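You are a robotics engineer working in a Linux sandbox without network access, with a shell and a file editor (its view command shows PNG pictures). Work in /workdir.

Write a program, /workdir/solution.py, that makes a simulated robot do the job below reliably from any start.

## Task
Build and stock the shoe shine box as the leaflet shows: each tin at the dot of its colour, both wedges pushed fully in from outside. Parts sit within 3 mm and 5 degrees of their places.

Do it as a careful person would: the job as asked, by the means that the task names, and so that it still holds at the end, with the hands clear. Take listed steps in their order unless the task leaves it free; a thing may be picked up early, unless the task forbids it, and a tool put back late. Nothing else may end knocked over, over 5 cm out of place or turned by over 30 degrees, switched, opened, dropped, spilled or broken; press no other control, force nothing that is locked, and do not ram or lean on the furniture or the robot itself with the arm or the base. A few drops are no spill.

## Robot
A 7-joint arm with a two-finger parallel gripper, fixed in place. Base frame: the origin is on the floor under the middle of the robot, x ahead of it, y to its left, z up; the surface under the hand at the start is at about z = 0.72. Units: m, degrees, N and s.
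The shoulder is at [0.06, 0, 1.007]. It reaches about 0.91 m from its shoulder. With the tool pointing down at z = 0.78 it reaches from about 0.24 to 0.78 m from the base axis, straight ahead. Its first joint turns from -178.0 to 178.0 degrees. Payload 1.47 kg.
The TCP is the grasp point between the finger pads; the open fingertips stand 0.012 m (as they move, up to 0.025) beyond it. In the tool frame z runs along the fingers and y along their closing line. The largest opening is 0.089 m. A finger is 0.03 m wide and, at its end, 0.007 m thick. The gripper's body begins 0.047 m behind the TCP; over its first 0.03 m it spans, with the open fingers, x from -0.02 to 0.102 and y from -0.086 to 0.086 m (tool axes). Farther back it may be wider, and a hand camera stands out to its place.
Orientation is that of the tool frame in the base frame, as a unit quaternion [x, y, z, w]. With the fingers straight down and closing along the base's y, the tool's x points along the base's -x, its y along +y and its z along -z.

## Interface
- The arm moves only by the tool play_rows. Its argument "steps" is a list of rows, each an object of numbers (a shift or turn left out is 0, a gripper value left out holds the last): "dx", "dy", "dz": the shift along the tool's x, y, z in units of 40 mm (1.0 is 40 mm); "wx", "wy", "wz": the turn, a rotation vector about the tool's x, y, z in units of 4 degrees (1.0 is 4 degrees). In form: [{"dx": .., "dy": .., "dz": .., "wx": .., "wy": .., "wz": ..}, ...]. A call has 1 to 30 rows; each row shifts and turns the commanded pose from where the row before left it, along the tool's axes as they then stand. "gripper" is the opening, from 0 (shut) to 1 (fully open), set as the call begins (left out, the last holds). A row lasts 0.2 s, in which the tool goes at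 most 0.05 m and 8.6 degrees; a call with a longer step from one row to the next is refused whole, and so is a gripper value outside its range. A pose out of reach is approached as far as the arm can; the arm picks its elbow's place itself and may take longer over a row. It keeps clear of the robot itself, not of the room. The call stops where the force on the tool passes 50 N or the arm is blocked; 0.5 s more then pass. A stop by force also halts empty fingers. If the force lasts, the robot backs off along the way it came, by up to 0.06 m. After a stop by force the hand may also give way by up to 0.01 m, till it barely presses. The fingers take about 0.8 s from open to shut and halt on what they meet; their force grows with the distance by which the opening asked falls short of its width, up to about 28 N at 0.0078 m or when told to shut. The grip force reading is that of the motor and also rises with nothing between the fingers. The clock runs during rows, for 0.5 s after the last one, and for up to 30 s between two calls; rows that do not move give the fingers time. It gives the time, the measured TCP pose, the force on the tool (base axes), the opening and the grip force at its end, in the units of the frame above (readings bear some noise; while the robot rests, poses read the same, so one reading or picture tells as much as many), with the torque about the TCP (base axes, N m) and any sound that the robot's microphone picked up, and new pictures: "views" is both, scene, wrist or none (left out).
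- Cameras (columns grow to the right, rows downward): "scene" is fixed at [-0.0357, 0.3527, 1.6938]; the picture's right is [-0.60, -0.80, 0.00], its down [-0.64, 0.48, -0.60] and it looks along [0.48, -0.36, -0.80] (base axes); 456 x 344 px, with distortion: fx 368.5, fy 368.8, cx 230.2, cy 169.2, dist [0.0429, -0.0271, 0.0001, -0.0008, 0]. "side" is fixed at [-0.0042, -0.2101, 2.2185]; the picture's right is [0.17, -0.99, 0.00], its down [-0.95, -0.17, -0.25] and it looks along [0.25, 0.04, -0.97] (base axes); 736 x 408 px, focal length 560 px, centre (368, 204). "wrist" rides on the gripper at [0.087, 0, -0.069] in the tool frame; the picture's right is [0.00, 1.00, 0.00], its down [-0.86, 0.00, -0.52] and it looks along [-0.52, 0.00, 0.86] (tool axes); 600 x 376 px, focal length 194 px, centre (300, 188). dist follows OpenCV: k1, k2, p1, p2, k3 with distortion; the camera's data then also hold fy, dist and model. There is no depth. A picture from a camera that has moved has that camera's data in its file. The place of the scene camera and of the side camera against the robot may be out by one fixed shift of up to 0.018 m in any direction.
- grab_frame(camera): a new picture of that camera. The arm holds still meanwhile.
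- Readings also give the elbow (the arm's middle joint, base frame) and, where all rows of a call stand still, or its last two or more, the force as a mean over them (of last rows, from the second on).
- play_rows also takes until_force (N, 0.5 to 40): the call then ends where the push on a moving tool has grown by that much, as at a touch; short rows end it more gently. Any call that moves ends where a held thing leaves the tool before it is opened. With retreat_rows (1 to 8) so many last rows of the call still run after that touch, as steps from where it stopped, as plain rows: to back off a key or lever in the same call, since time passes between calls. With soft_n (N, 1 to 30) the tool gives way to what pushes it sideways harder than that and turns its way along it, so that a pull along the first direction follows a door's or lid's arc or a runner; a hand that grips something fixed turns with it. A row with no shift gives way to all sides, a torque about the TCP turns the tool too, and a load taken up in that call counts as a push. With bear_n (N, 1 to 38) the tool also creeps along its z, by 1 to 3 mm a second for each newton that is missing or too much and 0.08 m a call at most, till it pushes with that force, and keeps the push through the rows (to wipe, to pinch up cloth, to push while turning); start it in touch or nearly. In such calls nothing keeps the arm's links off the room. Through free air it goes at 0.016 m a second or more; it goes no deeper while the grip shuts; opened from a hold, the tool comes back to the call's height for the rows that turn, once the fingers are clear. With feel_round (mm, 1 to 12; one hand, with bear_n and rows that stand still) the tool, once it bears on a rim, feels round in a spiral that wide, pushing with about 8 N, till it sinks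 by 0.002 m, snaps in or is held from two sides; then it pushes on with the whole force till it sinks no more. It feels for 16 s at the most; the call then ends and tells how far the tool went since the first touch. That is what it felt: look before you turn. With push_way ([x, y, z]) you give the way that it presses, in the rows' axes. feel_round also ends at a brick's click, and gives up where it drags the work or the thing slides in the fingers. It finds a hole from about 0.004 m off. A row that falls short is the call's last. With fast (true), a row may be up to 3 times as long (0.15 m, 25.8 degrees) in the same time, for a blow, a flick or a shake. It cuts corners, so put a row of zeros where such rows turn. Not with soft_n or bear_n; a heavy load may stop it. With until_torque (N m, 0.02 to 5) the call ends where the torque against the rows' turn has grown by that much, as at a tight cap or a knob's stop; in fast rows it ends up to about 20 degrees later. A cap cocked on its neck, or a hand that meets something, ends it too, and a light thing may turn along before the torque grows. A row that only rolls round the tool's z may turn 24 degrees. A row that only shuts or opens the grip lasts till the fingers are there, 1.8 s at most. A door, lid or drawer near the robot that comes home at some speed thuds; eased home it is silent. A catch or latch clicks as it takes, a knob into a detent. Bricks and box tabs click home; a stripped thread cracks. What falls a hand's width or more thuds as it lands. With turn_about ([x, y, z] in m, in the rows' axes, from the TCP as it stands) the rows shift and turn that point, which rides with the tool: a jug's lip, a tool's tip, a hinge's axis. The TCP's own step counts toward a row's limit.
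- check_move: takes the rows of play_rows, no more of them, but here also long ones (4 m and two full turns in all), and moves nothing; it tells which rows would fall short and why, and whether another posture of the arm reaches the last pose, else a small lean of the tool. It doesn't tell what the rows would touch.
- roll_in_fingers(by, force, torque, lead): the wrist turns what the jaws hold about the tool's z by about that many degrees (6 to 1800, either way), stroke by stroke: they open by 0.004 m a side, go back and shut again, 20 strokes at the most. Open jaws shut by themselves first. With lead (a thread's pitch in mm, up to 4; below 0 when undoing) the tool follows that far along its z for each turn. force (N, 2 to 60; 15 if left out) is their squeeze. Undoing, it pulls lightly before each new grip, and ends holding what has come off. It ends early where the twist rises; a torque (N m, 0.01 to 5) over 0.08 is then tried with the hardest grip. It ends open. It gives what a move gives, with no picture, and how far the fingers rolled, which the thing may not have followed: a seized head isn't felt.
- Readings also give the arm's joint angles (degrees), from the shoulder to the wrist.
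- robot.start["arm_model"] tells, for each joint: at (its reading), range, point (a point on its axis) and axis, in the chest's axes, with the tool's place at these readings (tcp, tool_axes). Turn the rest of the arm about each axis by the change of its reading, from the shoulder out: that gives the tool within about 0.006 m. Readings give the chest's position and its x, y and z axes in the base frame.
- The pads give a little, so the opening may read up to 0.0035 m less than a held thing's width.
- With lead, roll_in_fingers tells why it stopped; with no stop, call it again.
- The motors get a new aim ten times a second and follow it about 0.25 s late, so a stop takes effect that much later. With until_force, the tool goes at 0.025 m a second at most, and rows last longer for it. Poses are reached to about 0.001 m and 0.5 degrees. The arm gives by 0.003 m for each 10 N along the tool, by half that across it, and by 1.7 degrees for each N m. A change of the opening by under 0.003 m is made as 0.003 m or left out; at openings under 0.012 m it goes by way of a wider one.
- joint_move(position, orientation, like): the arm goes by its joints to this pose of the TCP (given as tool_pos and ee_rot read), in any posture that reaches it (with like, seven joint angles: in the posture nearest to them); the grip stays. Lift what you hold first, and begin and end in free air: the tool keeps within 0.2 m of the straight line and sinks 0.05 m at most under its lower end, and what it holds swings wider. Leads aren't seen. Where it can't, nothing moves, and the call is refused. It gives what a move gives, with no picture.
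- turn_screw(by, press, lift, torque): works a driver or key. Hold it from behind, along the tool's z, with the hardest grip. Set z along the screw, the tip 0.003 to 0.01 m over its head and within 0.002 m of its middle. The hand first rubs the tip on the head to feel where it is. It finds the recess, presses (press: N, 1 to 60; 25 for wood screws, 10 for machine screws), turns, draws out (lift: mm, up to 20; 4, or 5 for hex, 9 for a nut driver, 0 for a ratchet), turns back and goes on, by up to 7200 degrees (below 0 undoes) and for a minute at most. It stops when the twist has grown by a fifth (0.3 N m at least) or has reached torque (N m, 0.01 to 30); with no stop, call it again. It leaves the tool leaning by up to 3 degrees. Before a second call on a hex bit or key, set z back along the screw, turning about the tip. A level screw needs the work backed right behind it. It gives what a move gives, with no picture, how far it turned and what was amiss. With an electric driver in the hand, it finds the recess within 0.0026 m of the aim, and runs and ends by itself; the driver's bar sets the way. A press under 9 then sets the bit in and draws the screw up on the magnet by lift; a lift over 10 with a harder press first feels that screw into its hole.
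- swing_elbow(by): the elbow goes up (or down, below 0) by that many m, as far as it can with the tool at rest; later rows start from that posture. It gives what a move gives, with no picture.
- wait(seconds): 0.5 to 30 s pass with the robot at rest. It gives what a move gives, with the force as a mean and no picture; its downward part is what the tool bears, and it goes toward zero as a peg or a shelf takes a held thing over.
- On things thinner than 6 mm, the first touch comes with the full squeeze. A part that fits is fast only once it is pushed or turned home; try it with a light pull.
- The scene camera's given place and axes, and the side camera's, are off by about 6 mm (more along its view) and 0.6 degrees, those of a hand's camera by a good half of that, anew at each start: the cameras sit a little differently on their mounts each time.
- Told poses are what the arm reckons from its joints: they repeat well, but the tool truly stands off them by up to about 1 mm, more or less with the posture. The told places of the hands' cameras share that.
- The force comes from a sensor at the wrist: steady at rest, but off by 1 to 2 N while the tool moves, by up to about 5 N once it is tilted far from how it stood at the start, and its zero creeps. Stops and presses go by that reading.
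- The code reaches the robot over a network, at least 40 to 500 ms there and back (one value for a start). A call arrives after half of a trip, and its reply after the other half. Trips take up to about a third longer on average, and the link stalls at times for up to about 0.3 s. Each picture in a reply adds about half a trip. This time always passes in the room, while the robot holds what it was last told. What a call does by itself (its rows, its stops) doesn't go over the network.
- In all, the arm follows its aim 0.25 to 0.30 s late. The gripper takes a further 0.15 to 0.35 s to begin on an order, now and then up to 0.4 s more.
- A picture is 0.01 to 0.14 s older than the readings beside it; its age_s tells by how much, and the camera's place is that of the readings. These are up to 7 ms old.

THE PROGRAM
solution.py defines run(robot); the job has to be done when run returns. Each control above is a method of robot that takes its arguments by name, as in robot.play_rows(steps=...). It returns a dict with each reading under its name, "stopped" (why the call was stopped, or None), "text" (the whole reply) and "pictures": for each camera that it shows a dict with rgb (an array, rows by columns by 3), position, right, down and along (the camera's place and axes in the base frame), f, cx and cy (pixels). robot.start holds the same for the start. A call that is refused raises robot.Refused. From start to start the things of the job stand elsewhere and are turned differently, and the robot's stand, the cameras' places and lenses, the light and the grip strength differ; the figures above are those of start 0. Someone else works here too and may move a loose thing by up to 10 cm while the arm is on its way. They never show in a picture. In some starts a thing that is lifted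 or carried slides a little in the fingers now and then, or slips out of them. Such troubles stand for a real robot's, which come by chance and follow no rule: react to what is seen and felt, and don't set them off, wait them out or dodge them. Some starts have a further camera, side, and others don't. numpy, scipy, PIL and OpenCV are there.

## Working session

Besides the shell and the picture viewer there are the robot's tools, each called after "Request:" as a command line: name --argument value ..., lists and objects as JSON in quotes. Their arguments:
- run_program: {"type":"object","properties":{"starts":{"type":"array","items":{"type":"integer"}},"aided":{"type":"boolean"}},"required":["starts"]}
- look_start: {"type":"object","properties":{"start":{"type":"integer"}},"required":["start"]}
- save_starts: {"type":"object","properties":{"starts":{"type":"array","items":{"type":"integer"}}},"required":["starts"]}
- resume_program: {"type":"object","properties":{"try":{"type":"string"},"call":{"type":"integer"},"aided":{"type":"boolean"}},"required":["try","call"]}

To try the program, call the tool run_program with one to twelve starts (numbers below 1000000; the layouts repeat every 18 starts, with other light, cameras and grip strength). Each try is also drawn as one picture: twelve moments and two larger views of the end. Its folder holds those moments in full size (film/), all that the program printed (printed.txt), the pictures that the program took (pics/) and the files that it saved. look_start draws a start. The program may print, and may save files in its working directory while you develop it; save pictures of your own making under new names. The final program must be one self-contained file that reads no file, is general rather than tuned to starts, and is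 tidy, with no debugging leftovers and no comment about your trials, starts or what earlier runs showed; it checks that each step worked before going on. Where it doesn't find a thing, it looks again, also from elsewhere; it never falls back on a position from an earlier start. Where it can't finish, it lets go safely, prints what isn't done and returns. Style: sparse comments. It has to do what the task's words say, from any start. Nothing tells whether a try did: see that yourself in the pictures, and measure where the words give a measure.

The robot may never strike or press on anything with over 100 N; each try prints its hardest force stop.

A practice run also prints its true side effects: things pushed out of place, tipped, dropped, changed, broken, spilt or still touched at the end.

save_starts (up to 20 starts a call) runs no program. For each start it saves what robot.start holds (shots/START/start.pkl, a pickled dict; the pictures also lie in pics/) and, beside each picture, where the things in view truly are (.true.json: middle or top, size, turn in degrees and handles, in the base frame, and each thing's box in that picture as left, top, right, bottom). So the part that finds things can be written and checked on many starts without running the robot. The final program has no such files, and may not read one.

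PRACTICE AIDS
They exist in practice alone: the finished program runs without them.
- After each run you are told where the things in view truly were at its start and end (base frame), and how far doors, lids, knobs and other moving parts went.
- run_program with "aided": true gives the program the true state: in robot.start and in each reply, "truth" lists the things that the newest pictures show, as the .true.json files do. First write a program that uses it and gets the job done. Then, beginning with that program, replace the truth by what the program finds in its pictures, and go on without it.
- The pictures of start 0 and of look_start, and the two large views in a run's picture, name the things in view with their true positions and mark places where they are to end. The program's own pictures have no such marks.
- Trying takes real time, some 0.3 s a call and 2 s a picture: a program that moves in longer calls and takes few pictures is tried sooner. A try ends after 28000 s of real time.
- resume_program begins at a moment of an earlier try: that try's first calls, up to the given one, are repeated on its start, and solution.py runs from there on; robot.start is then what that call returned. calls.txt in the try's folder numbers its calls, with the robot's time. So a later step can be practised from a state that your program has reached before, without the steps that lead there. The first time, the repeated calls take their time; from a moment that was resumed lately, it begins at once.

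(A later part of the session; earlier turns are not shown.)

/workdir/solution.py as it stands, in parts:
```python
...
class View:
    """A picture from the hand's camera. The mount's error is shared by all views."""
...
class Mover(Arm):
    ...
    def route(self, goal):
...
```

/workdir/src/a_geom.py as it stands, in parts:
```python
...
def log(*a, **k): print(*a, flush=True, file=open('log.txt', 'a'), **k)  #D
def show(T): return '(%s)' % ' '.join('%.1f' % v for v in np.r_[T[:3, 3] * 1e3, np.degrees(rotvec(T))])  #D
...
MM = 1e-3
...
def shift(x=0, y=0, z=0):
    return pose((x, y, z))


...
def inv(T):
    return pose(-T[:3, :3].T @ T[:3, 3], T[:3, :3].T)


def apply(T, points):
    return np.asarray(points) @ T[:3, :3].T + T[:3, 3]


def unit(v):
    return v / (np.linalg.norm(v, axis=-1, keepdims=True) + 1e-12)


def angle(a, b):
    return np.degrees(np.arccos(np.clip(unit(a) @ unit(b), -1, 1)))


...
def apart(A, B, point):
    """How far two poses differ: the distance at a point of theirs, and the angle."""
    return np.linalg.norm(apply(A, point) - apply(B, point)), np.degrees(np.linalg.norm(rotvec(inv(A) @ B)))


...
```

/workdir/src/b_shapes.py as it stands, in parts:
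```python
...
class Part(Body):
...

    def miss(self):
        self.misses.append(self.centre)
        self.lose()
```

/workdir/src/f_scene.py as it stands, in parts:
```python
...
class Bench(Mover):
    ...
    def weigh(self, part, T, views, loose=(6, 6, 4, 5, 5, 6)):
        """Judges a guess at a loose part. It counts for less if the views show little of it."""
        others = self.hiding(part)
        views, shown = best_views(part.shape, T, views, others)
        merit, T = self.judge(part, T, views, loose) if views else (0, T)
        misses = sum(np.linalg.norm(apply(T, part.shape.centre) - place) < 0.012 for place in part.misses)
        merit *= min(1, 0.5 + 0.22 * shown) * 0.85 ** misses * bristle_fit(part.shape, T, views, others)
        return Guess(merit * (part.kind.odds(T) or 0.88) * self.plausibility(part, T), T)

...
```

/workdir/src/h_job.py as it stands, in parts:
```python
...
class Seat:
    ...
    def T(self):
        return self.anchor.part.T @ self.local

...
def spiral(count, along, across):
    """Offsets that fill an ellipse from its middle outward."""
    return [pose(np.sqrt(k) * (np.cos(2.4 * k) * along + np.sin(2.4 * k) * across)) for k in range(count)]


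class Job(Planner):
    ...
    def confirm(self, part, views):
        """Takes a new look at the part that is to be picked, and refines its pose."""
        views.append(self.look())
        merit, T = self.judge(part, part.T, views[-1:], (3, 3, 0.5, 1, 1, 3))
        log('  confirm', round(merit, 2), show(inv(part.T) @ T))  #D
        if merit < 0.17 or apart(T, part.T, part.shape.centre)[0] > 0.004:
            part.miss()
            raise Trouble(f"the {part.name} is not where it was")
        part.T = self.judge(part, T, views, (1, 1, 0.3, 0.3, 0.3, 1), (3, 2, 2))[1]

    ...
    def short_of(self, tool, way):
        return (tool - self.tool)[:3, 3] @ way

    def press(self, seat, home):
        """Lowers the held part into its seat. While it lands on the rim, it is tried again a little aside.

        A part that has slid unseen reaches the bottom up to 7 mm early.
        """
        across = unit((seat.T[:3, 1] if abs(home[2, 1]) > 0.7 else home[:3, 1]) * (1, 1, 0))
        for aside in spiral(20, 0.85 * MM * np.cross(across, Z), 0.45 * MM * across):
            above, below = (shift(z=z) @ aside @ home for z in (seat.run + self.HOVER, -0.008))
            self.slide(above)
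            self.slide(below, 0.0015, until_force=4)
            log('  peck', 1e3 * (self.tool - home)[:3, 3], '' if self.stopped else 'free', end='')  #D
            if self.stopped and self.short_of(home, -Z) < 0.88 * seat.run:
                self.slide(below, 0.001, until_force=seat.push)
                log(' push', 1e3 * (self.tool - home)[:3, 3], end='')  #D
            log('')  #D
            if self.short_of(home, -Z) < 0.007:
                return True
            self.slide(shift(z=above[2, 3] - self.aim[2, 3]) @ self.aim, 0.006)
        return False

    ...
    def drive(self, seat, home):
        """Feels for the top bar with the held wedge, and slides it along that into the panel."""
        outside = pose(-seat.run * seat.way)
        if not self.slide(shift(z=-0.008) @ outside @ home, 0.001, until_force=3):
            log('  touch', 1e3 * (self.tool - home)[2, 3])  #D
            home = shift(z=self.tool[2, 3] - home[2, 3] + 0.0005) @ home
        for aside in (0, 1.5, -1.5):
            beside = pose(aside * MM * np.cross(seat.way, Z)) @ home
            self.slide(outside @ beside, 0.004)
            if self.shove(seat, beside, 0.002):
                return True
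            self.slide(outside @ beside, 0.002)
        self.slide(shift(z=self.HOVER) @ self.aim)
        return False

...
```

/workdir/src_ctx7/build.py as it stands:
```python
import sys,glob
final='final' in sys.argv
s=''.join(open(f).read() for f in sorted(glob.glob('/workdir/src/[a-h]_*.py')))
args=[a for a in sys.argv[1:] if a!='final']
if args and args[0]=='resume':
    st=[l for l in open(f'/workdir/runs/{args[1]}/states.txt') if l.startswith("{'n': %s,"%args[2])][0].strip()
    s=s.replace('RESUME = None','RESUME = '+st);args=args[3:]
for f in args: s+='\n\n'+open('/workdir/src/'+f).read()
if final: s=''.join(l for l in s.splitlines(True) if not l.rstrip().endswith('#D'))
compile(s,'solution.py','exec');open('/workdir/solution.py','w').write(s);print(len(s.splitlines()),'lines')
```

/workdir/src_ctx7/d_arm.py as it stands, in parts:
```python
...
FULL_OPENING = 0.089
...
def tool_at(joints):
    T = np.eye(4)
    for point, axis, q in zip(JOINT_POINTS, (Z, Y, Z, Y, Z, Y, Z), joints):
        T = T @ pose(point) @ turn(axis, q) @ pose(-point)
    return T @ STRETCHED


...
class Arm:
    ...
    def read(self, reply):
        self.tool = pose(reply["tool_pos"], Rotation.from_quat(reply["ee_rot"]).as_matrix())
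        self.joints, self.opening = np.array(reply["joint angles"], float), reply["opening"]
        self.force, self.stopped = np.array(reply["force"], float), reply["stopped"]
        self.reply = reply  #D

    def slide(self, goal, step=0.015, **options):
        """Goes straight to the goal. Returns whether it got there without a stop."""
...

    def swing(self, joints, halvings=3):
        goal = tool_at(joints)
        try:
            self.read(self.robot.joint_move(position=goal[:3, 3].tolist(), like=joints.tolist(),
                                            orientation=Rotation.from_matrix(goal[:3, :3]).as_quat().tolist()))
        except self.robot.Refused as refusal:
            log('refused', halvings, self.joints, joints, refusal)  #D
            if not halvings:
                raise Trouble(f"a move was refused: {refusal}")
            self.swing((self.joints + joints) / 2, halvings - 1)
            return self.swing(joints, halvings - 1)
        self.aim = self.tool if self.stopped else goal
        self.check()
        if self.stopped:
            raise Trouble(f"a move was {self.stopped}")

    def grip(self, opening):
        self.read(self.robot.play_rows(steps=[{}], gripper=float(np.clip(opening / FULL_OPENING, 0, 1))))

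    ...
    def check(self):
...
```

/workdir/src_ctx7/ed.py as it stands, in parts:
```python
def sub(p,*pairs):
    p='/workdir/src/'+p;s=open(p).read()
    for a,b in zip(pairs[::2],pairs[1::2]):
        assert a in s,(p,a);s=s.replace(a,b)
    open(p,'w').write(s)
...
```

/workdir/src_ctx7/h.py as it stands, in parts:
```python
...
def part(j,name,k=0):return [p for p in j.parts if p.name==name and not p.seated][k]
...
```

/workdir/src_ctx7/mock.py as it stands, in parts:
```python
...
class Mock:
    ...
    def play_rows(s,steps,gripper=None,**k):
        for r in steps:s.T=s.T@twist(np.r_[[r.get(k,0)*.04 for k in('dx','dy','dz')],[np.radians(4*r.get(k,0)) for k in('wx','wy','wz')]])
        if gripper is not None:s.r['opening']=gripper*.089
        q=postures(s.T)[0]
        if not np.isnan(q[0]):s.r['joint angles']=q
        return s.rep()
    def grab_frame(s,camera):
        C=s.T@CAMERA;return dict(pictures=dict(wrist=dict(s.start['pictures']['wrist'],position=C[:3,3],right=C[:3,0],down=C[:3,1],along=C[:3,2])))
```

```bash
cd /workdir && grep -v -E "peck|anchor|gauge|review|^ \[|^state|aside" runs/019_start106/log.txt | cut -c1-150 | sed -n 1,75p
```

```text
plate [0.93, 0.6, 0.33, 0.26, 0.13, 0.12, 0.15, 0.16]
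mount [0.96 0.96 0.45 0.96 0.96 0.47 0.45 0.42 0.43] 0.96 (384.6 80.1 745.5 -0.0 0.0 0.3) (-4.0 -5.6 -2.7 -0.0 0.1 -0.0)
calibrated True -5.4678108352763655 (384.6 80.1 751.0 -0.0 0.1 0.3) (-4.0 -2.8 -7.4 -0.0 0.1 -0.0)
dots [[0.34 0.09 0.02 0.  ]
found [0.71 0.8  0.74 0.64 0.52 0.83 0.71 0.51 0.73 0.4  0.64 0.56 0.63 0.56 0.64 0.61 0.51 0.72 0.61] ('black', 'brown', 'red', 'blue')
  lead black brush 0.7 (-125.7 -471.7 -15.7 80.4 -8.0 -7.8)
sought black brush 0.68 (-125.9 -471.8 -15.3 -10.6 -109.6 133.3)
plan black tin [0, 1] 2.22 effort 0 2
take black tin grip (-0.0 0.0 25.0 180.0 -0.0 0.0) tilt 0 t 131.7
  confirm 0.82 (0.9 -0.5 -0.0 -0.1 -0.0 0.8)
  confirm 0.81 (0.5 -0.2 -0.0 -0.1 0.0 0.3)
plan brown tin [0, 1] 2.46 effort 0 2
take brown tin grip (-0.0 0.0 25.0 180.0 -0.0 0.0) tilt 0 t 206.2
  confirm 0.82 (1.4 -0.0 -0.0 0.1 -0.0 0.9)
  confirm 0.76 (0.3 0.2 -0.0 -0.0 0.0 -0.2)
plan red tin [0, 1] 2.48 effort 0 2
take red tin grip (-0.0 0.0 25.0 180.0 -0.0 0.0) tilt 0 t 246.9
  confirm 0.84 (1.3 -1.3 -0.0 -0.1 -0.0 0.7)
  confirm 0.84 (-0.2 -0.1 0.0 -0.3 -0.0 -0.3)
plan blue tin [0, 1] 2.46 effort 0 2
take blue tin grip (-0.0 0.0 25.0 180.0 -0.0 0.0) tilt 0 t 294.6
  confirm 0.85 (1.6 -0.9 -0.0 -0.3 -0.0 1.4)
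  confirm 0.8 (-0.0 0.2 -0.0 0.0 -0.0 -1.4)
plan black brush [0, 44, 1] 17.74 effort 2558 76
take black brush grip (22.4 -19.3 17.5 -84.9 -35.2 35.2) tilt 47 t 336.5
  confirm 0.52 (-0.1 0.1 -0.2 0.4 -0.1 -0.2)
  recheck red brush 0.09 (-0.6 -2.7 2.4 0.3 0.2 -0.2)
recheck loses red brush 0.09238798157458168
TROUBLE something near the black brush has moved 353.3 164 None [-0.3 -0.2 -0.7]
  lead red brush 0.67 (-79.9 -579.4 -18.7 -8.6 14.0 -83.5)
sought red brush 0.67 (-73.1 -581.2 -24.3 -0.7 -2.4 95.8)
plan black brush [0, 44, 1] 17.82 effort 2551 76
take black brush grip (22.4 -19.3 17.5 -84.9 -35.2 35.2) tilt 47 t 401.7
  confirm 0.54 (0.1 0.1 0.0 0.1 -0.2 -0.2)
  confirm 0.12 (1.0 -0.2 -1.4 -0.1 -2.1 0.4)
TROUBLE the black brush is not where it was 443.0 186 None [ 0.  -0.8 -0.4]
  lead black brush 0.58 (-125.8 -471.9 -15.1 -10.9 -109.2 134.0)
sought black brush 0.61 (-125.9 -471.9 -15.2 -10.5 -109.0 133.9)
plan black brush [0, 44, 1] 17.75 effort 2323 76
take black brush grip (22.4 -19.3 17.5 -84.9 -35.2 35.2) tilt 47 t 492.7
  confirm 0.47 (0.9 0.1 -0.3 0.2 0.7 -0.5)
  confirm 0.14 (-0.6 0.4 2.2 -0.0 2.6 -0.3)
TROUBLE the black brush is not where it was 535.0 209 None [-0.5 -0.7 -0.5]
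  lead black brush 0.52 (-125.7 -471.7 -15.5 78.7 -7.0 -7.9)
  lead black brush 0.31 (-59.9 -543.1 -19.0 60.6 64.0 72.4)
  lead black brush 0.28 (-125.3 -488.8 -28.8 -0.9 2.1 170.3)
  lead black brush 0.17 (-60.9 -593.3 -21.1 59.3 60.6 74.3)
sought black brush 0.51 (-126.0 -472.0 -15.3 -10.7 -108.7 134.3)
plan black brush [0, 44, 1] 17.77 effort 2328 76
take black brush grip (22.4 -19.3 17.5 -84.9 -35.2 35.2) tilt 47 t 739.9
  confirm 0.52 (0.4 0.1 -0.1 0.2 0.4 -0.5)
  confirm 0.17 (-0.8 0.2 1.5 0.1 1.6 -0.1)
  put down (1.2 0.3 0.0 0.1 0.2 -0.3)
  lies 0.46 (1.2 0.8 1.6 -0.2 -4.4 3.5)
  lead black brush 0.68 (-148.5 -401.9 25.2 64.2 -66.9 68.7)
  lead black brush 0.61 (-147.8 -402.7 24.5 71.6 62.1 -75.8)
sought black brush 0.6 (-147.5 -402.0 25.6 68.9 64.2 -74.9)
plan black brush [0, 1] 7.73 effort 0 2
take black brush grip (2.5 0.0 46.4 -0.0 -135.0 -0.0) tilt 41 t 931.0
  confirm 0.62 (-0.0 -0.5 -0.2 -0.3 0.0 0.4)
  confirm 0.53 (0.2 0.3 2.6 -0.4 -0.2 0.3)
plan beige brush [0, 1] 3.51 effort 0 2
take beige brush grip (-0.0 0.0 42.5 0.0 180.0 0.0) tilt 0 t 1004.6
  confirm 0.01 (0.0 0.3 0.0 -0.0 -0.0 0.2)
TROUBLE the beige brush is not where it was 1014.3 362 None [ 0.3 -0.4 -0.7]
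sought beige brush 0.91 (-73.1 -392.6 -20.9 0.0 -0.0 103.3)
plan beige brush [0, 1] 3.38 effort 0 2
take beige brush grip (-0.0 0.0 42.5 180.0 -0.0 0.0) tilt 0 t 1024.0
  confirm 0.89 (-0.3 0.7 -0.0 -0.1 -0.3 -0.1)
  confirm 0.89 (-0.1 -0.2 -0.1 -0.0 -0.2 -0.0)
plan bottle [0, 38, 1] 11.51 effort 6427 41
take bottle grip (-15.7 0.0 34.0 127.3 0.0 127.3) tilt 1 t 1066.7
  confirm 0.9 (0.3 0.1 0.2 0.7 -0.3 0.0)
  confirm 0.84 (0.0 -0.1 -0.3 -0.0 0.0 0.0)
  put down (0.2 -0.2 0.8 -0.0 0.2 -0.0)
```

```bash
cd /workdir; cat runs/01[4-9]*/log.txt | grep -A1 "anchor" | grep "peck" | sed 's/[][]/ /g' | awk '{d=sqrt($2*$2+$3*$3); b=int(d*2); h[b>10?10:b]++} END{for(i=0;i<=10;i++) printf "%.1f:%d ", i/2, h[i]; print ""}'; python - <<'E'
import glob,re,collections
C=collections.defaultdict(list)
for f in glob.glob('/workdir/runs/01[4689]*/log.txt'):
    name=None;n=0
    for l in open(f):
        if l.startswith('take'):
            if n:C[name].append(n)
            name=l.split(' grip')[0].split()[-1];n=0
        n+='peck' in l
    if n:C[name].append(n)
for k,v in C.items():print(k,sorted(collections.Counter(v).items()))
E
```

```text
0.0:293 0.5:168 1.0:7 1.5:2 2.0:1 2.5:1 3.0:1 3.5:0 4.0:0 4.5:0 5.0:1 
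tin [(1, 76), (2, 6), (3, 1), (4, 1)]
brush [(1, 35), (2, 1), (3, 2), (4, 1), (6, 1), (9, 2), (20, 1)]
bottle [(1, 40), (3, 1), (21, 1)]
dauber [(1, 20), (5, 1)]
panel [(1, 41), (2, 1), (40, 1)]
slat [(1, 40), (3, 1), (4, 1)]
bar [(1, 10), (2, 1), (3, 1), (4, 6), (6, 3), (40, 1)]
footrest [(1, 18), (2, 1), (10, 1)]
```

```bash
cd /workdir && python - <<'E'
import glob,re,collections
for f in sorted(glob.glob('/workdir/runs/01[4689]*/log.txt')):
    name=None;B=[]
    def out():
        P=[l for l in B if 'peck' in l]
        if 2<len(P)<30 or (name=='bar' and len(P)==2):
            print(f[14:26],B[0].split(' grip')[0][5:],'tilt',B[0].split()[-3],'|',' '.join(re.sub(r'\s+',' ',re.sub(r'(\d\.\d)\d',r'\1',l)).replace('peck','').replace('push','>').replace('[ ','[').replace(' ]',']').strip() for l in (P if len(P)<7 else P[:4]+P[-2:])))
    for l in open(f):
        if l.startswith('take'):
            out();name=l.split(' grip')[0].split()[-1];B=[]
        B.append(l)
    out()
E
```

```text
016_start57/ black brush tilt 2 | [-0.0 0.9 14.3] [0.4 -0.4 14.1] [0.4 1.1 13.8] [-1.2 0.0 13.8] [1.6 -0.1 13.2] [-1.7 1.4 -0.2] > [-1.6 1.5 -0.3]
016_start57/ top bar tilt 0 | [0.5 0.0 35.9] [0.5 -0.9 35.8] [0.1 0.3 33.7] > [0.7 0.5 20.8] [-0.7 0.5 19.3] > [-0.9 -0.1 -0.5]
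016_start58/ black brush tilt 1 | [-0.1 0.2 14.0] [-0.0 1.3 14.5] [-0.4 -0.2 14.4] [1.2 0.2 14.3] [-1.3 0.3 14.3] [2.1 -1.0 0.3] > [2.5 -1.9 -0.0]
016_start58/ beige brush tilt 16 | [0.0 0.3 9.7] > [-0.0 0.1 9.6] [0.0 -0.6 9.7] > [0.0 -0.7 9.7] [-0.0 0.4 9.8] > [-0.2 0.3 9.7] [-1.1 0.1 9.7] > [-1.1 0.1 9.7] [-1.1 2.7 10.0] > [-1.0 2.7 9.9] [-1.0 -1.4 4.2] > [-1.1 -1.0 3.5]
016_start58/ dauber tilt 13 | [0.2 0.1 13.2] [0.7 0.6 13.3] [0.2 0.8 13.2] [0.3 -1. 13.4] [2.3 1.5 -0.5] > [2.5 1.6 -0.5]
016_start58/ beige brush tilt 8 | [0.0 -0.3 16.2] [0.0 -0.7 16.1] [0.0 0.7 1.9] > [-0.2 0.7 1.6]
016_start58/ top bar tilt 0 | [0.5 0.5 36.2] [0.2 1.4 36.3] [0.1 0.1 36.2] [1.1 0.2 36.0] [-0.6 1.4 36.2] [1.3 -1.0 0.3] > [0.5 -1.6 -0.0]
016_start60/ top bar tilt 0 | [0.4 0.1 36.1] [0.5 -0.6 35.8] [1.0 0.4 35.8] [-0.8 0.0 0.0] > [-0.7 -0.0 0.0]
016_start62/ black brush tilt 2 | [0.0 0.3 14.1] [0.6 -0.5 14.0] [-0.0 0.7 0.2] > [-0.1 0.9 -0.2]
016_start62/ top bar tilt 1 | [0.2 0.6 35.7] [0.7 -0.6 35.7] [0.8 0.7 35.7] [-0.7 0.5 -0.2] > [-0.6 0.6 -0.2]
016_start63/ top bar tilt 0 | [-0.0 -0.1 35.8] [0.7 0.6 35.7] [-1.1 -0.1 35.7] [0.4 -0.6 -0.2] > [0.4 -0.7 -0.2]
016_start69/ top bar tilt 11 | [0.7 -0.1 35.7] [0.8 -0.5 35.8] [0.7 0.4 35.9] [-0.3 -0.4 35.9] [1.7 -1.2 35.7] [-0.3 0.6 33.6] > [0.5 0.6 -0.0]
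016_start70/ top bar tilt 0 | [0.3 0.4 35.7] [0.2 0.4 35.8] [-0.3 -0.7 20.6] > [0.2 -0.3 18.4] [0.8 -0.7 19.4] > [1.1 -0.6 19.0] [0.6 1.6 17.6] > [0.3 1.9 17.6] [0.2 -1.2 -0.3] > [0.1 -1.4 -0.4]
018_start104 black brush tilt 7 | [0.1 0.1 12.6] [0.3 0.7 12.6] [-0.2 0.0 12.6] [1.3 -0.5 12.3] [0.5 1.9 12.7] [0.1 -1.2 -1.2] > [0.1 -1.5 -2.1]
018_start95/ top bar tilt 0 | [0.0 -0.6 35.7] [0.3 -1.1 35.8] [0.9 -0.5 35.7] [0.0 0.7 -0.1] > [0.1 0.8 -0.1]
018_start99/ red tin tilt 0 | [0.6 0.5 13.7] [1.0 0.5 13.7] [0.0 1.2 13.7] [-0.5 -0.0 -0.1] > [-0.2 -0.0 -0.1]
018_start99/ black brush tilt 0 | [-0.1 -0.3 14.4] [0.2 0.2 14.3] [-0.2 -0.4 14.4] [1.1 -0.9 0.4] > [0.9 -1.4 -0.1]
019_start100 footrest tilt 0 | [0.2 0.5 11.0] [0.5 -0.4 10.8] [0.5 0.8 10.9] [-1.2 0.6 10.9] [-1.6 1.4 11.0] [1.5 -2.1 0.3] > [1.7 -1.8 0.2]
019_start101 slat tilt 0 | [0.1 0.1 11.6] > [0.2 0.1 11.6] [0.3 -0.7 11.5] > [0.5 -0.7 11.5] [0.6 -0.3 11.7] > [0.7 -0.4 11.7] [-0.3 1.4 -0.1] > [-0.2 1.7 -0.2]
019_start101 top bar tilt 0 | [0.3 0.1 35.2] [-0.1 -0.6 -0.7] > [-0.0 -0.7 -0.7]
019_start106 bottle tilt 45 | [0.6 0.4 11.8] > [0.6 0.2 11.5] [1.2 0.6 11.9] > [0.6 0.7 11.5] [0.5 -0.1 11.6] > [-0.4 -0.0 11.4] [1.3 -0.5 11.7] > [1.5 -1.0 11.6] [2.5 1.3 11.8] > [2.4 0.9 11.5] [-0.3 0.3 5.6] > [0.1 0.8 -6.2]
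019_start106 bottle tilt 44 | [0.4 -0.2 11.2] > [-0.0 -0.5 10.4] [0.3 0.0 11.4] > [0.3 -0.5 10.9] [0.0 -0.4 10.7] > [-0.3 -0.4 -0.8]
019_start107 brown tin tilt 15 | [0.2 -0.1 14.4] [1.3 0.2 14.3] [-0.5 0.5 0.4] > [-0.2 0.9 0.4]
019_start107 top bar tilt 0 | [-0.0 0.0 35.4] [-0.4 1.0 35.3] [-0.2 -0.5 35.3] [1.5 -0.3 -0.5] > [1.4 -0.4 -0.7]
019_start98/ slat tilt 0 | [-0.0 0.5 39.7] [0.3 -0.1 39.8] [0.1 0.0 23.6] > [0.1 0.1 -0.2]
019_start98/ top bar tilt 0 | [0.4 0.1 35.2] [0.5 -0.7 35.4] [-0.2 0.6 -1.] > [-0.2 0.6 -1.]
```

```bash
cd /workdir && python - <<'E'
import glob,re,collections
C=collections.defaultdict(list)
for f in sorted(glob.glob('/workdir/runs/01[46789]*/log.txt')):
    for l in open(f):
        if l.startswith('take'):name=l.split(' grip')[0].split()[-1]
        if 'push' in l and 'peck' in l:
            v=[float(x) for x in re.findall(r'-?\d+\.?\d*',l)]
            if v[5]<7 and v[2]>3:C[name].append((round(v[2],1),round(v[5],1)))
for k,v in C.items():print(k,len(v),sorted(v)[::max(1,len(v)//22)],sorted(v)[-3:])
E
```

```text
bottle 15 [(5.7, -6.2), (10.7, -0.9), (11.1, -0.8), (11.1, -0.4), (11.2, -0.5), (11.3, -0.7), (11.3, -0.4), (11.3, -0.2), (11.4, -0.4), (11.4, -0.1), (11.5, -0.2), (11.7, -0.5), (11.7, -0.1), (11.8, 0.3), (12.0, 0.2)] [(11.7, -0.1), (11.8, 0.3), (12.0, 0.2)]
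bar 4 [(19.4, -0.5), (22.0, -0.6), (22.3, -0.6), (33.6, -0.1)] [(22.0, -0.6), (22.3, -0.6), (33.6, -0.1)]
brush 4 [(3.0, 2.9), (4.2, 3.5), (4.3, 4.2), (7.3, 6.7)] [(4.2, 3.5), (4.3, 4.2), (7.3, 6.7)]
tin 5 [(3.1, 3.1), (3.4, 3.4), (6.2, 6.2), (6.4, 5.7), (7.3, 6.7)] [(6.2, 6.2), (6.4, 5.7), (7.3, 6.7)]
panel 13 [(3.6, 3.7), (4.6, 4.6), (9.4, -0.5), (9.7, -0.7), (9.8, -0.4), (10.1, -0.7), (10.1, -0.2), (10.3, -0.3), (10.3, -0.2), (10.5, -0.3), (10.5, 0.2), (11.1, 0.4), (12.0, 0.2)] [(10.5, 0.2), (11.1, 0.4), (12.0, 0.2)]
dauber 3 [(3.9, 3.9), (6.5, 5.8), (11.1, -1.8)] [(3.9, 3.9), (6.5, 5.8), (11.1, -1.8)]
slat 2 [(8.3, 3.8), (23.6, -0.3)] [(8.3, 3.8), (23.6, -0.3)]
```

```bash
cd /workdir && python - <<'E'
exec(open('/workdir/src/ed.py').read())
sub('h_job.py','''        for aside in spiral(20, 0.85 * MM * np.cross(across, Z), 0.45 * MM * across):
''','''        jams = 0
        for aside in spiral(20, 0.85 * MM * np.cross(across, Z), 0.45 * MM * across):
''','''            self.slide(shift(z=above[2, 3] - self.aim[2, 3]) @ self.aim, 0.006)
        return False''','''            jams += self.short_of(home, -Z) < 0.65 * seat.run
            self.slide(shift(z=above[2, 3] - self.aim[2, 3]) @ self.aim, 0.006)
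            self.recentre()
            if jams == 5:
                break
        return False''','''            self.slide(outside @ beside, 0.002)
''','''            self.slide(outside @ beside, 0.002)
            self.recentre()
''','''        if merit < 0.17 or apart''','''        if merit < (0.08 if part.misses_at(T) else 0.17) or apart''')
sub('d_arm.py','''    def swing(self, joints''','''    def recentre(self):
        """After a stop the hand may have given way aside. Back in free air, the aim is set by where it stands."""
        distance, degrees = apart(self.tool, self.aim, np.zeros(3))
        if distance > 0.001 or degrees > 0.7:
            log('  recentre', show(inv(self.aim) @ self.tool))  #D
            self.aim = self.tool

    def swing(self, joints''')
sub('b_shapes.py','''    def miss(self):''','''    def misses_at(self, T):
        return sum(np.linalg.norm(apply(T, self.shape.centre) - place) < 0.012 for place in self.misses)

    def miss(self):''')
sub('f_scene.py','''        misses = sum(np.linalg.norm(apply(T, part.shape.centre) - place) < 0.012 for place in part.misses)
''','','0.85 ** misses *','0.85 ** part.misses_at(T) *')
E
grep -n "def apart" -A5 src/a_geom.py
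cat > src/x_drop.py <<'E'
# practice only: lets go of some parts in mid-carry, to exercise the recovery
ODDS = {"tin": .15, "brush": .3, "bottle": .25, "dauber": .5, "panel": .3, "slat": .3, "bar": .4, "wedge": .35, "footrest": .5}
_print = print
def print(*a, **k):
    if 'file' in k or not a[0].startswith('Trying'): _print(*a, **k)
class Job(Job):
    rng, dropped, TRIES = None, [], 5
    def travel(self, goal):
        self.rng = self.rng or np.random.default_rng(int(self.robot.start['pictures']['wrist']['rgb'].sum()))
        p = self.held
        if p and p not in self.dropped and np.linalg.norm((goal - self.tool)[:3, 3]) > .08:
            self.dropped.append(p)
            if self.rng.random() < ODDS[p.name.split()[-1]]:
                stop = self.route(goal)[0]
                mid = self.joints + self.rng.uniform(.1, .8) * (stop - self.joints)
                self.swing(mid)
                way = unit((tool_at(stop) - self.tool)[:3, 3]) @ self.aim[:3, :3] * .012 / .04
                log('LETGO', p.name, (apply(inv(self.frame) @ self.tool @ self.hold, p.shape.centre) * 1e3).round())
                self.read(self.robot.play_rows(steps=[dict(zip(('dx', 'dy', 'dz'), way.tolist()))] * 3, gripper=(self.width + .012) / FULL_OPENING))
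                self.aim = self.tool
                self.grip(0)
                self.check()
        super().travel(goal)
    def look(self):
        r = self.robot.grab_frame(camera="wrist"); t = r.get('truth') or []
        for x in (t['things'] if isinstance(t, dict) else t): self.true.append(x)
        return View(r["pictures"]["wrist"], self.opening)
    def look_for(self, part):
        self.true = []
        super().look_for(part)
        seen = {(tuple((apply(inv(self.frame), np.array(x['centre'])) * 1e3).round().astype(int).tolist()), x.get('tilt')) for x in self.true if all(w in x['name'] for w in part.name.split())}
        log('  TRUE', part.T is not None and (apply(inv(self.frame), part.centre) * 1e3).round(), part.T is not None and round(angle(part.T[:3, 2], Z)), seen)
    true = []
    def complete(self, step):
        try: super().complete(step)
        except Trouble as e:
            log('STEPFAILED', e); _print('STEP FAILED', e)
            if step[0].name in ('end panel', 'top bar'): raise
E
python src/build.py x_drop.py
```

```text
80:def apart(A, B, point):
81-    """How far two poses differ: the distance at a point of theirs, and the angle."""
82-    return np.linalg.norm(apply(A, point) - apply(B, point)), np.degrees(np.linalg.norm(rotvec(inv(A) @ B)))
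83-
84-
85-def heading(v):
1888 lines
```

Request:
run_program --starts '[108,109,110,111,113,115,117,121]' --aided true

```text
start 108: the program ran to its end; ended at 4114 s after 1580 calls; force stops 0; side effects: none; picture: runs/020_start108/film.png
truly, at the start (base frame, m): pine end panel middle [0.525, 0.19, 0.807], turned -90.0 degrees; dark side slat middle [0.44, 0.13, 0.748], turned 0.0 degrees; dark wedge middle [0.274, 0.248, 0.739], turned -21.0 degrees; black buffing brush middle [0.325, -0.435, 0.746], turned -94.0 degrees; white cream bottle middle [0.508, -0.424, 0.768], turned 59.0 degrees; pine end panel middle [0.525, -0.33, 0.807], turned -90.0 degrees; dark side slat middle [0.44, -0.27, 0.748], turned 0.0 degrees; dark wedge middle [0.315, -0.338, 0.739], turned -90.0 degrees; beige buffing brush middle [0.395, -0.435, 0.746], turned -86.0 degrees; white cream bottle middle [0.479, -0.517, 0.768], turned 143.0 degrees; black polish tin middle [0.475, 0.265, 0.757], turned 179.0 degrees; brown polish tin middle [0.565, 0.265, 0.757], turned 179.0 degrees; red polish tin middle [0.475, 0.325, 0.757], turned 179.0 degrees; blue polish tin middle [0.565, 0.325, 0.757], turned 179.0 degrees; round polish dauber middle [0.565, -0.43, 0.777], turned -90.0 degrees; pine top bar middle [0.582, -0.07, 0.748], turned -90.0 degrees
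truly, at the end (base frame, m): pine end panel middle [0.436, 0.068, 0.815], turned -90.0 degrees; dark side slat middle [0.508, -0.07, 0.792], turned -90.0 degrees; dark wedge middle [0.436, 0.067, 0.878], turned 90.0 degrees; black buffing brush middle [0.402, 0.003, 0.754], turned -90.0 degrees; white cream bottle middle [0.472, -0.125, 0.776], turned 89.0 degrees; pine end panel middle [0.436, -0.208, 0.815], turned -90.0 degrees; dark side slat middle [0.363, -0.07, 0.792], turned 90.0 degrees; dark wedge middle [0.436, -0.207, 0.878], turned -90.0 degrees; beige buffing brush middle [0.401, -0.105, 0.754], turned -90.0 degrees; white cream bottle middle [0.471, -0.173, 0.776], turned -37.0 degrees; black polish tin middle [0.468, 0.034, 0.765], turned -179.0 degrees; brown polish tin middle [0.469, -0.003, 0.765], turned -179.0 degrees; red polish tin middle [0.468, -0.04, 0.765], turned -179.0 degrees; blue polish tin middle [0.469, -0.077, 0.765], turned -179.0 degrees; round polish dauber middle [0.405, -0.179, 0.785], turned -65.0 degrees; pine top bar middle [0.436, -0.07, 0.867], turned -90.0 degrees
STEP FAILED the black tin was not found
STEP FAILED no grip gets the dauber to its place
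The box is built and stocked.

start 109: the program ran to its end; ended at 2962 s after 1464 calls; force stops 0; side effects: shine tin2 on the floor; shine rest was dropped, not set down; shine slat0 was dropped, not set down; shine bridge was dropped, not set down; shine slat1 was dropped, not set down; shine end0 was dropped, not set down; picture: runs/020_start109/film.png
truly, at the start (base frame, m): pine end panel middle [0.272, 0.541, 0.807], turned -45.0 degrees; dark side slat middle [0.254, 0.439, 0.748], turned 45.0 degrees; dark wedge middle [0.104, 0.344, 0.739], turned 1.0 degrees; black buffing brush middle [0.544, -0.031, 0.746], turned 156.0 degrees; white cream bottle middle [0.71, 0.181, 0.768], turned -170.0 degrees; pine end panel middle [0.64, 0.173, 0.807], turned -45.0 degrees; dark side slat middle [0.537, 0.156, 0.748], turned 45.0 degrees; dark wedge middle [0.384, 0.134, 0.739], turned -50.0 degrees; beige buffing brush middle [0.636, -0.117, 0.745], turned -83.0 degrees; white cream bottle middle [0.774, -0.011, 0.734], turned 177.0 degrees; black polish tin middle [0.184, 0.559, 0.757], turned -120.0 degrees; brown polish tin middle [0.247, 0.622, 0.757], turned -120.0 degrees; red polish tin middle [0.141, 0.601, 0.757], turned -120.0 degrees; blue polish tin middle [0.205, 0.665, 0.757], turned -120.0 degrees; round polish dauber middle [0.739, 0.131, 0.777], turned -45.0 degrees; pine top bar middle [0.496, 0.398, 0.748], turned -45.0 degrees
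truly, at the end (base frame, m): pine end panel middle [0.295, 0.391, 0.815], turned -45.0 degrees; dark side slat middle [0.341, 0.242, 0.792], turned 135.0 degrees; dark wedge middle [0.295, 0.39, 0.878], turned 135.0 degrees; black buffing brush middle [0.317, 0.321, 0.754], turned 135.0 degrees; white cream bottle middle [0.709, 0.18, 0.768], turned -172.0 degrees; pine end panel middle [0.489, 0.196, 0.815], turned -45.0 degrees; dark side slat middle [0.443, 0.344, 0.792], turned -45.0 degrees; dark wedge middle [0.489, 0.196, 0.878], turned -45.0 degrees; beige buffing brush middle [0.455, 0.265, 0.768], turned 109.0 degrees; white cream bottle middle [0.774, -0.011, 0.734], turned 177.0 degrees; black polish tin middle [0.342, 0.39, 0.765], turned -107.0 degrees; brown polish tin middle [0.368, 0.363, 0.765], turned -107.0 degrees; red polish tin middle [-0.108, 0.858, 0.009], turned 158.0 degrees; blue polish tin middle [0.421, 0.313, 0.765], turned -135.0 degrees; round polish dauber middle [0.739, 0.131, 0.777], turned -45.0 degrees; pine top bar middle [0.392, 0.294, 0.867], turned -45.0 degrees
STEP FAILED the red tin was not found
STEP FAILED the hand met something on its way
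The box is built and stocked.

start 110: the program ran to its end; ended at 3171 s after 1486 calls; force stops 0; side effects: shine key0 on the floor; picture: runs/020_start110/film.png
truly, at the start (base frame, m): pine end panel middle [0.202, 0.612, 0.807], turned -45.0 degrees; dark side slat middle [0.184, 0.509, 0.748], turned 45.0 degrees; dark wedge middle [0.086, 0.335, 0.73], turned 142.0 degrees; black buffing brush middle [0.502, 0.028, 0.746], turned -49.0 degrees; white cream bottle middle [0.679, 0.133, 0.768], turned 126.0 degrees; pine end panel middle [0.569, 0.244, 0.807], turned -45.0 degrees; dark side slat middle [0.467, 0.226, 0.748], turned 45.0 degrees; dark wedge middle [0.427, 0.123, 0.739], turned -119.0 degrees; beige buffing brush middle [0.617, 0.059, 0.746], turned -119.0 degrees; white cream bottle middle [0.8, 0.142, 0.735], turned -130.0 degrees; black polish tin middle [0.113, 0.629, 0.757], turned -126.0 degrees; brown polish tin middle [0.177, 0.693, 0.757], turned -126.0 degrees; red polish tin middle [0.071, 0.672, 0.757], turned -126.0 degrees; blue polish tin middle [0.134, 0.735, 0.757], turned -126.0 degrees; round polish dauber middle [0.668, 0.202, 0.777], turned -45.0 degrees; pine top bar middle [0.426, 0.468, 0.748], turned -45.0 degrees
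truly, at the end (base frame, m): pine end panel middle [0.226, 0.461, 0.815], turned -45.0 degrees; dark side slat middle [0.374, 0.414, 0.792], turned 135.0 degrees; dark wedge middle [0.212, 0.122, 0.006], turned 116.0 degrees; black buffing brush middle [0.248, 0.39, 0.754], turned 135.0 degrees; white cream bottle middle [0.389, 0.35, 0.776], turned 141.0 degrees; pine end panel middle [0.421, 0.265, 0.815], turned -45.0 degrees; dark side slat middle [0.273, 0.312, 0.792], turned 135.0 degrees; dark wedge middle [0.422, 0.266, 0.878], turned -45.0 degrees; beige buffing brush middle [0.325, 0.313, 0.754], turned -45.0 degrees; white cream bottle middle [0.748, 0.301, 0.734], turned 40.0 degrees; black polish tin middle [0.273, 0.46, 0.765], turned 45.0 degrees; brown polish tin middle [0.3, 0.434, 0.765], turned -135.0 degrees; red polish tin middle [0.326, 0.408, 0.765], turned 45.0 degrees; blue polish tin middle [0.352, 0.382, 0.765], turned -135.0 degrees; round polish dauber middle [0.379, 0.265, 0.785], turned -16.0 degrees; pine top bar middle [0.324, 0.364, 0.867], turned -45.0 degrees
STEP FAILED no grip gets the bottle to its place
STEP FAILED no grip gets the wedge to its place
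STEP FAILED no grip gets the wedge to its place
The box is built and stocked.

start 111: the program ran to its end; ended at 993 s after 637 calls; force stops 0; side effects: none; picture: runs/020_start111/film.png
truly, at the start (base frame, m): pine end panel middle [0.308, 0.506, 0.807], turned -45.0 degrees; dark side slat middle [0.29, 0.403, 0.748], turned 45.0 degrees; dark wedge middle [0.125, 0.318, 0.739], turned 89.0 degrees; black buffing brush middle [0.64, -0.124, 0.746], turned -94.0 degrees; white cream bottle middle [0.529, 0.0, 0.768], turned 62.0 degrees; pine end panel middle [0.675, 0.138, 0.807], turned -45.0 degrees; dark side slat middle [0.573, 0.12, 0.748], turned 45.0 degrees; dark wedge middle [0.404, 0.101, 0.739], turned 47.0 degrees; beige buffing brush middle [0.721, -0.014, 0.746], turned 22.0 degrees; white cream bottle middle [0.574, 0.038, 0.768], turned 32.0 degrees; black polish tin middle [0.219, 0.523, 0.757], turned -121.0 degrees; brown polish tin middle [0.283, 0.587, 0.757], turned -121.0 degrees; red polish tin middle [0.177, 0.566, 0.757], turned -121.0 degrees; blue polish tin middle [0.24, 0.629, 0.757], turned -121.0 degrees; round polish dauber middle [0.774, 0.095, 0.777], turned -45.0 degrees; pine top bar middle [0.532, 0.362, 0.748], turned -45.0 degrees
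truly, at the end (base frame, m): pine end panel middle [0.33, 0.356, 0.815], turned -45.0 degrees; dark side slat middle [0.377, 0.208, 0.792], turned -45.0 degrees; dark wedge middle [0.331, 0.355, 0.878], turned 135.0 degrees; black buffing brush middle [0.353, 0.286, 0.754], turned -45.0 degrees; white cream bottle middle [0.526, 0.212, 0.776], turned 51.0 degrees; pine end panel middle [0.525, 0.161, 0.815], turned -45.0 degrees; dark side slat middle [0.479, 0.309, 0.792], turned -45.0 degrees; dark wedge middle [0.525, 0.162, 0.878], turned -45.0 degrees; beige buffing brush middle [0.43, 0.209, 0.754], turned -45.0 degrees; white cream bottle middle [0.493, 0.245, 0.776], turned 61.0 degrees; black polish tin middle [0.378, 0.355, 0.765], turned -135.0 degrees; brown polish tin middle [0.404, 0.33, 0.765], turned -135.0 degrees; red polish tin middle [0.431, 0.303, 0.765], turned -134.0 degrees; blue polish tin middle [0.457, 0.277, 0.765], turned -134.0 degrees; round polish dauber middle [0.484, 0.159, 0.785], turned 89.0 degrees; pine top bar middle [0.428, 0.258, 0.867], turned -45.0 degrees
The box is built and stocked.

start 113: the program ran to its end; ended at 1124 s after 660 calls; force stops 0; side effects: none; picture: runs/020_start113/film.png
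truly, at the start (base frame, m): pine end panel middle [0.525, 0.09, 0.807], turned -90.0 degrees; dark side slat middle [0.44, 0.03, 0.748], turned 0.0 degrees; dark wedge middle [0.269, 0.129, 0.739], turned 66.0 degrees; black buffing brush middle [0.474, -0.522, 0.746], turned 110.0 degrees; white cream bottle middle [0.361, -0.671, 0.753], turned -66.0 degrees; pine end panel middle [0.525, -0.43, 0.807], turned -90.0 degrees; dark side slat middle [0.44, -0.37, 0.748], turned 0.0 degrees; dark wedge middle [0.319, -0.454, 0.739], turned -77.0 degrees; beige buffing brush middle [0.377, -0.503, 0.746], turned 97.0 degrees; white cream bottle middle [0.314, -0.29, 0.768], turned -148.0 degrees; black polish tin middle [0.475, 0.165, 0.757], turned -167.0 degrees; brown polish tin middle [0.565, 0.165, 0.757], turned -167.0 degrees; red polish tin middle [0.475, 0.225, 0.757], turned -167.0 degrees; blue polish tin middle [0.565, 0.225, 0.757], turned -167.0 degrees; round polish dauber middle [0.565, -0.53, 0.777], turned -90.0 degrees; pine top bar middle [0.582, -0.17, 0.748], turned -90.0 degrees
truly, at the end (base frame, m): pine end panel middle [0.435, -0.032, 0.815], turned -90.0 degrees; dark side slat middle [0.363, -0.169, 0.792], turned -90.0 degrees; dark wedge middle [0.435, -0.033, 0.878], turned 90.0 degrees; black buffing brush middle [0.401, -0.099, 0.754], turned 90.0 degrees; white cream bottle middle [0.472, -0.272, 0.776], turned 58.0 degrees; pine end panel middle [0.436, -0.308, 0.815], turned -90.0 degrees; dark side slat middle [0.507, -0.17, 0.792], turned -90.0 degrees; dark wedge middle [0.436, -0.308, 0.878], turned -90.0 degrees; beige buffing brush middle [0.4, -0.206, 0.754], turned 89.0 degrees; white cream bottle middle [0.471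, -0.225, 0.776], turned -32.0 degrees; black polish tin middle [0.469, -0.066, 0.765], turned 180.0 degrees; brown polish tin middle [0.469, -0.103, 0.765], turned -179.0 degrees; red polish tin middle [0.469, -0.14, 0.765], turned -179.0 degrees; blue polish tin middle [0.469, -0.177, 0.765], turned -179.0 degrees; round polish dauber middle [0.405, -0.279, 0.785], turned -150.0 degrees; pine top bar middle [0.435, -0.17, 0.867], turned -90.0 degrees
The box is built and stocked.

start 115: the program ran to its end; ended at 1239 s after 715 calls; force stops 0; side effects: none; picture: runs/020_start115/film.png
truly, at the start (base frame, m): pine end panel middle [0.307, 0.647, 0.807], turned -45.0 degrees; dark side slat middle [0.29, 0.545, 0.748], turned 45.0 degrees; dark wedge middle [0.195, 0.508, 0.739], turned -150.0 degrees; black buffing brush middle [0.663, -0.006, 0.746], turned -55.0 degrees; white cream bottle middle [0.592, 0.103, 0.768], turned -47.0 degrees; pine end panel middle [0.675, 0.28, 0.807], turned -45.0 degrees; dark side slat middle [0.573, 0.262, 0.748], turned 45.0 degrees; dark wedge middle [0.39, 0.268, 0.739], turned -46.0 degrees; beige buffing brush middle [0.672, 0.198, 0.746], turned -122.0 degrees; white cream bottle middle [0.775, 0.143, 0.768], turned -91.0 degrees; black polish tin middle [0.219, 0.665, 0.757], turned -128.0 degrees; brown polish tin middle [0.283, 0.728, 0.757], turned -128.0 degrees; red polish tin middle [0.176, 0.707, 0.757], turned -128.0 degrees; blue polish tin middle [0.24, 0.771, 0.757], turned -128.0 degrees; round polish dauber middle [0.774, 0.237, 0.777], turned -45.0 degrees; pine top bar middle [0.532, 0.504, 0.748], turned -45.0 degrees
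truly, at the end (base frame, m): pine end panel middle [0.33, 0.498, 0.815], turned -45.0 degrees; dark side slat middle [0.478, 0.452, 0.792], turned 135.0 degrees; dark wedge middle [0.331, 0.498, 0.878], turned 135.0 degrees; black buffing brush middle [0.352, 0.428, 0.754], turned 134.0 degrees; white cream bottle middle [0.493, 0.387, 0.776], turned -20.0 degrees; pine end panel middle [0.525, 0.303, 0.815], turned -45.0 degrees; dark side slat middle [0.377, 0.349, 0.792], turned 135.0 degrees; dark wedge middle [0.525, 0.303, 0.878], turned -45.0 degrees; beige buffing brush middle [0.43, 0.351, 0.754], turned 135.0 degrees; white cream bottle middle [0.526, 0.354, 0.776], turned -120.0 degrees; black polish tin middle [0.378, 0.498, 0.765], turned -133.0 degrees; brown polish tin middle [0.404, 0.471, 0.765], turned -135.0 degrees; red polish tin middle [0.43, 0.445, 0.765], turned -135.0 degrees; blue polish tin middle [0.456, 0.419, 0.765], turned -135.0 degrees; round polish dauber middle [0.484, 0.302, 0.785], turned -93.0 degrees; pine top bar middle [0.428, 0.401, 0.867], turned -45.0 degrees
The box is built and stocked.

start 117: the program ran to its end; ended at 1593 s after 702 calls; force stops 0; side effects: shine key0 on the floor; picture: runs/020_start117/film.png
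truly, at the start (base frame, m): pine end panel middle [0.525, 0.29, 0.807], turned -90.0 degrees; dark side slat middle [0.44, 0.23, 0.748], turned 0.0 degrees; dark wedge middle [0.255, 0.327, 0.733], turned 170.0 degrees; black buffing brush middle [0.378, -0.303, 0.746], turned -92.0 degrees; white cream bottle middle [0.453, -0.281, 0.768], turned -103.0 degrees; pine end panel middle [0.525, -0.23, 0.807], turned -90.0 degrees; dark side slat middle [0.44, -0.17, 0.748], turned 0.0 degrees; dark wedge middle [0.315, -0.238, 0.739], turned -90.0 degrees; beige buffing brush middle [0.42, -0.417, 0.746], turned 144.0 degrees; white cream bottle middle [0.536, -0.41, 0.768], turned 123.0 degrees; black polish tin middle [0.475, 0.365, 0.757], turned -175.0 degrees; brown polish tin middle [0.565, 0.365, 0.757], turned -175.0 degrees; red polish tin middle [0.475, 0.425, 0.757], turned -175.0 degrees; blue polish tin middle [0.565, 0.425, 0.757], turned -175.0 degrees; round polish dauber middle [0.565, -0.33, 0.777], turned -90.0 degrees; pine top bar middle [0.582, 0.03, 0.748], turned -90.0 degrees
truly, at the end (base frame, m): pine end panel middle [0.435, 0.168, 0.815], turned -90.0 degrees; dark side slat middle [0.507, 0.03, 0.792], turned 90.0 degrees; dark wedge middle [-0.23, 0.771, 0.006], turned -59.0 degrees; black buffing brush middle [0.402, 0.102, 0.754], turned 90.0 degrees; white cream bottle middle [0.472, -0.025, 0.776], turned -89.0 degrees; pine end panel middle [0.436, -0.108, 0.815], turned -90.0 degrees; dark side slat middle [0.363, 0.03, 0.792], turned 90.0 degrees; dark wedge middle [0.339, -0.247, 0.735], turned -59.0 degrees; beige buffing brush middle [0.4, -0.007, 0.754], turned 91.0 degrees; white cream bottle middle [0.471, -0.073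, 0.776], turned 108.0 degrees; black polish tin middle [0.469, 0.134, 0.765], turned -179.0 degrees; brown polish tin middle [0.467, 0.097, 0.765], turned 0.0 degrees; red polish tin middle [0.468, 0.06, 0.765], turned -179.0 degrees; blue polish tin middle [0.468, 0.023, 0.765], turned 0.0 degrees; round polish dauber middle [0.405, -0.079, 0.785], turned -77.0 degrees; pine top bar middle [0.435, 0.031, 0.867], turned -90.0 degrees
STEP FAILED no grip gets the wedge to its place
STEP FAILED no grip gets the wedge to its place
The box is built and stocked.

start 121: the program ran to its end; ended at 1926 s after 963 calls; force stops 0; side effects: none; picture: runs/020_start121/film.png
truly, at the start (base frame, m): pine end panel middle [0.525, 0.24, 0.807], turned -90.0 degrees; dark side slat middle [0.44, 0.18, 0.748], turned 0.0 degrees; dark wedge middle [0.277, 0.125, 0.739], turned 24.0 degrees; black buffing brush middle [0.31, -0.374, 0.746], turned 12.0 degrees; white cream bottle middle [0.441, -0.389, 0.768], turned -158.0 degrees; pine end panel middle [0.525, -0.28, 0.807], turned -90.0 degrees; dark side slat middle [0.44, -0.22, 0.748], turned 0.0 degrees; dark wedge middle [0.378, -0.312, 0.739], turned 158.0 degrees; beige buffing brush middle [0.305, -0.462, 0.746], turned -21.0 degrees; white cream bottle middle [0.365, -0.256, 0.768], turned 98.0 degrees; black polish tin middle [0.475, 0.315, 0.757], turned -169.0 degrees; brown polish tin middle [0.565, 0.315, 0.757], turned -169.0 degrees; red polish tin middle [0.475, 0.375, 0.757], turned -169.0 degrees; blue polish tin middle [0.565, 0.375, 0.757], turned -169.0 degrees; round polish dauber middle [0.565, -0.38, 0.777], turned -90.0 degrees; pine top bar middle [0.582, -0.02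, 0.748], turned -90.0 degrees
truly, at the end (base frame, m): pine end panel middle [0.436, 0.118, 0.815], turned -90.0 degrees; dark side slat middle [0.507, -0.02, 0.792], turned -90.0 degrees; dark wedge middle [0.435, 0.117, 0.878], turned 90.0 degrees; black buffing brush middle [0.402, 0.053, 0.762], turned 90.0 degrees; white cream bottle middle [0.471, -0.123, 0.776], turned -172.0 degrees; pine end panel middle [0.435, -0.158, 0.815], turned -90.0 degrees; dark side slat middle [0.361, -0.012, 0.811], turned 90.0 degrees; dark wedge middle [0.435, -0.157, 0.878], turned -90.0 degrees; beige buffing brush middle [0.401, -0.056, 0.754], turned -90.0 degrees; white cream bottle middle [0.472, -0.075, 0.776], turned 143.0 degrees; black polish tin middle [0.469, 0.084, 0.765], turned 0.0 degrees; brown polish tin middle [0.469, 0.047, 0.765], turned 0.0 degrees; red polish tin middle [0.469, 0.01, 0.765], turned 180.0 degrees; blue polish tin middle [0.468, -0.027, 0.765], turned 0.0 degrees; round polish dauber middle [0.405, -0.129, 0.785], turned -61.0 degrees; pine top bar middle [0.436, -0.02, 0.867], turned -90.0 degrees
STEP FAILED a move was refused: it found no way there; nothing moved
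The box is built and stocked.
```

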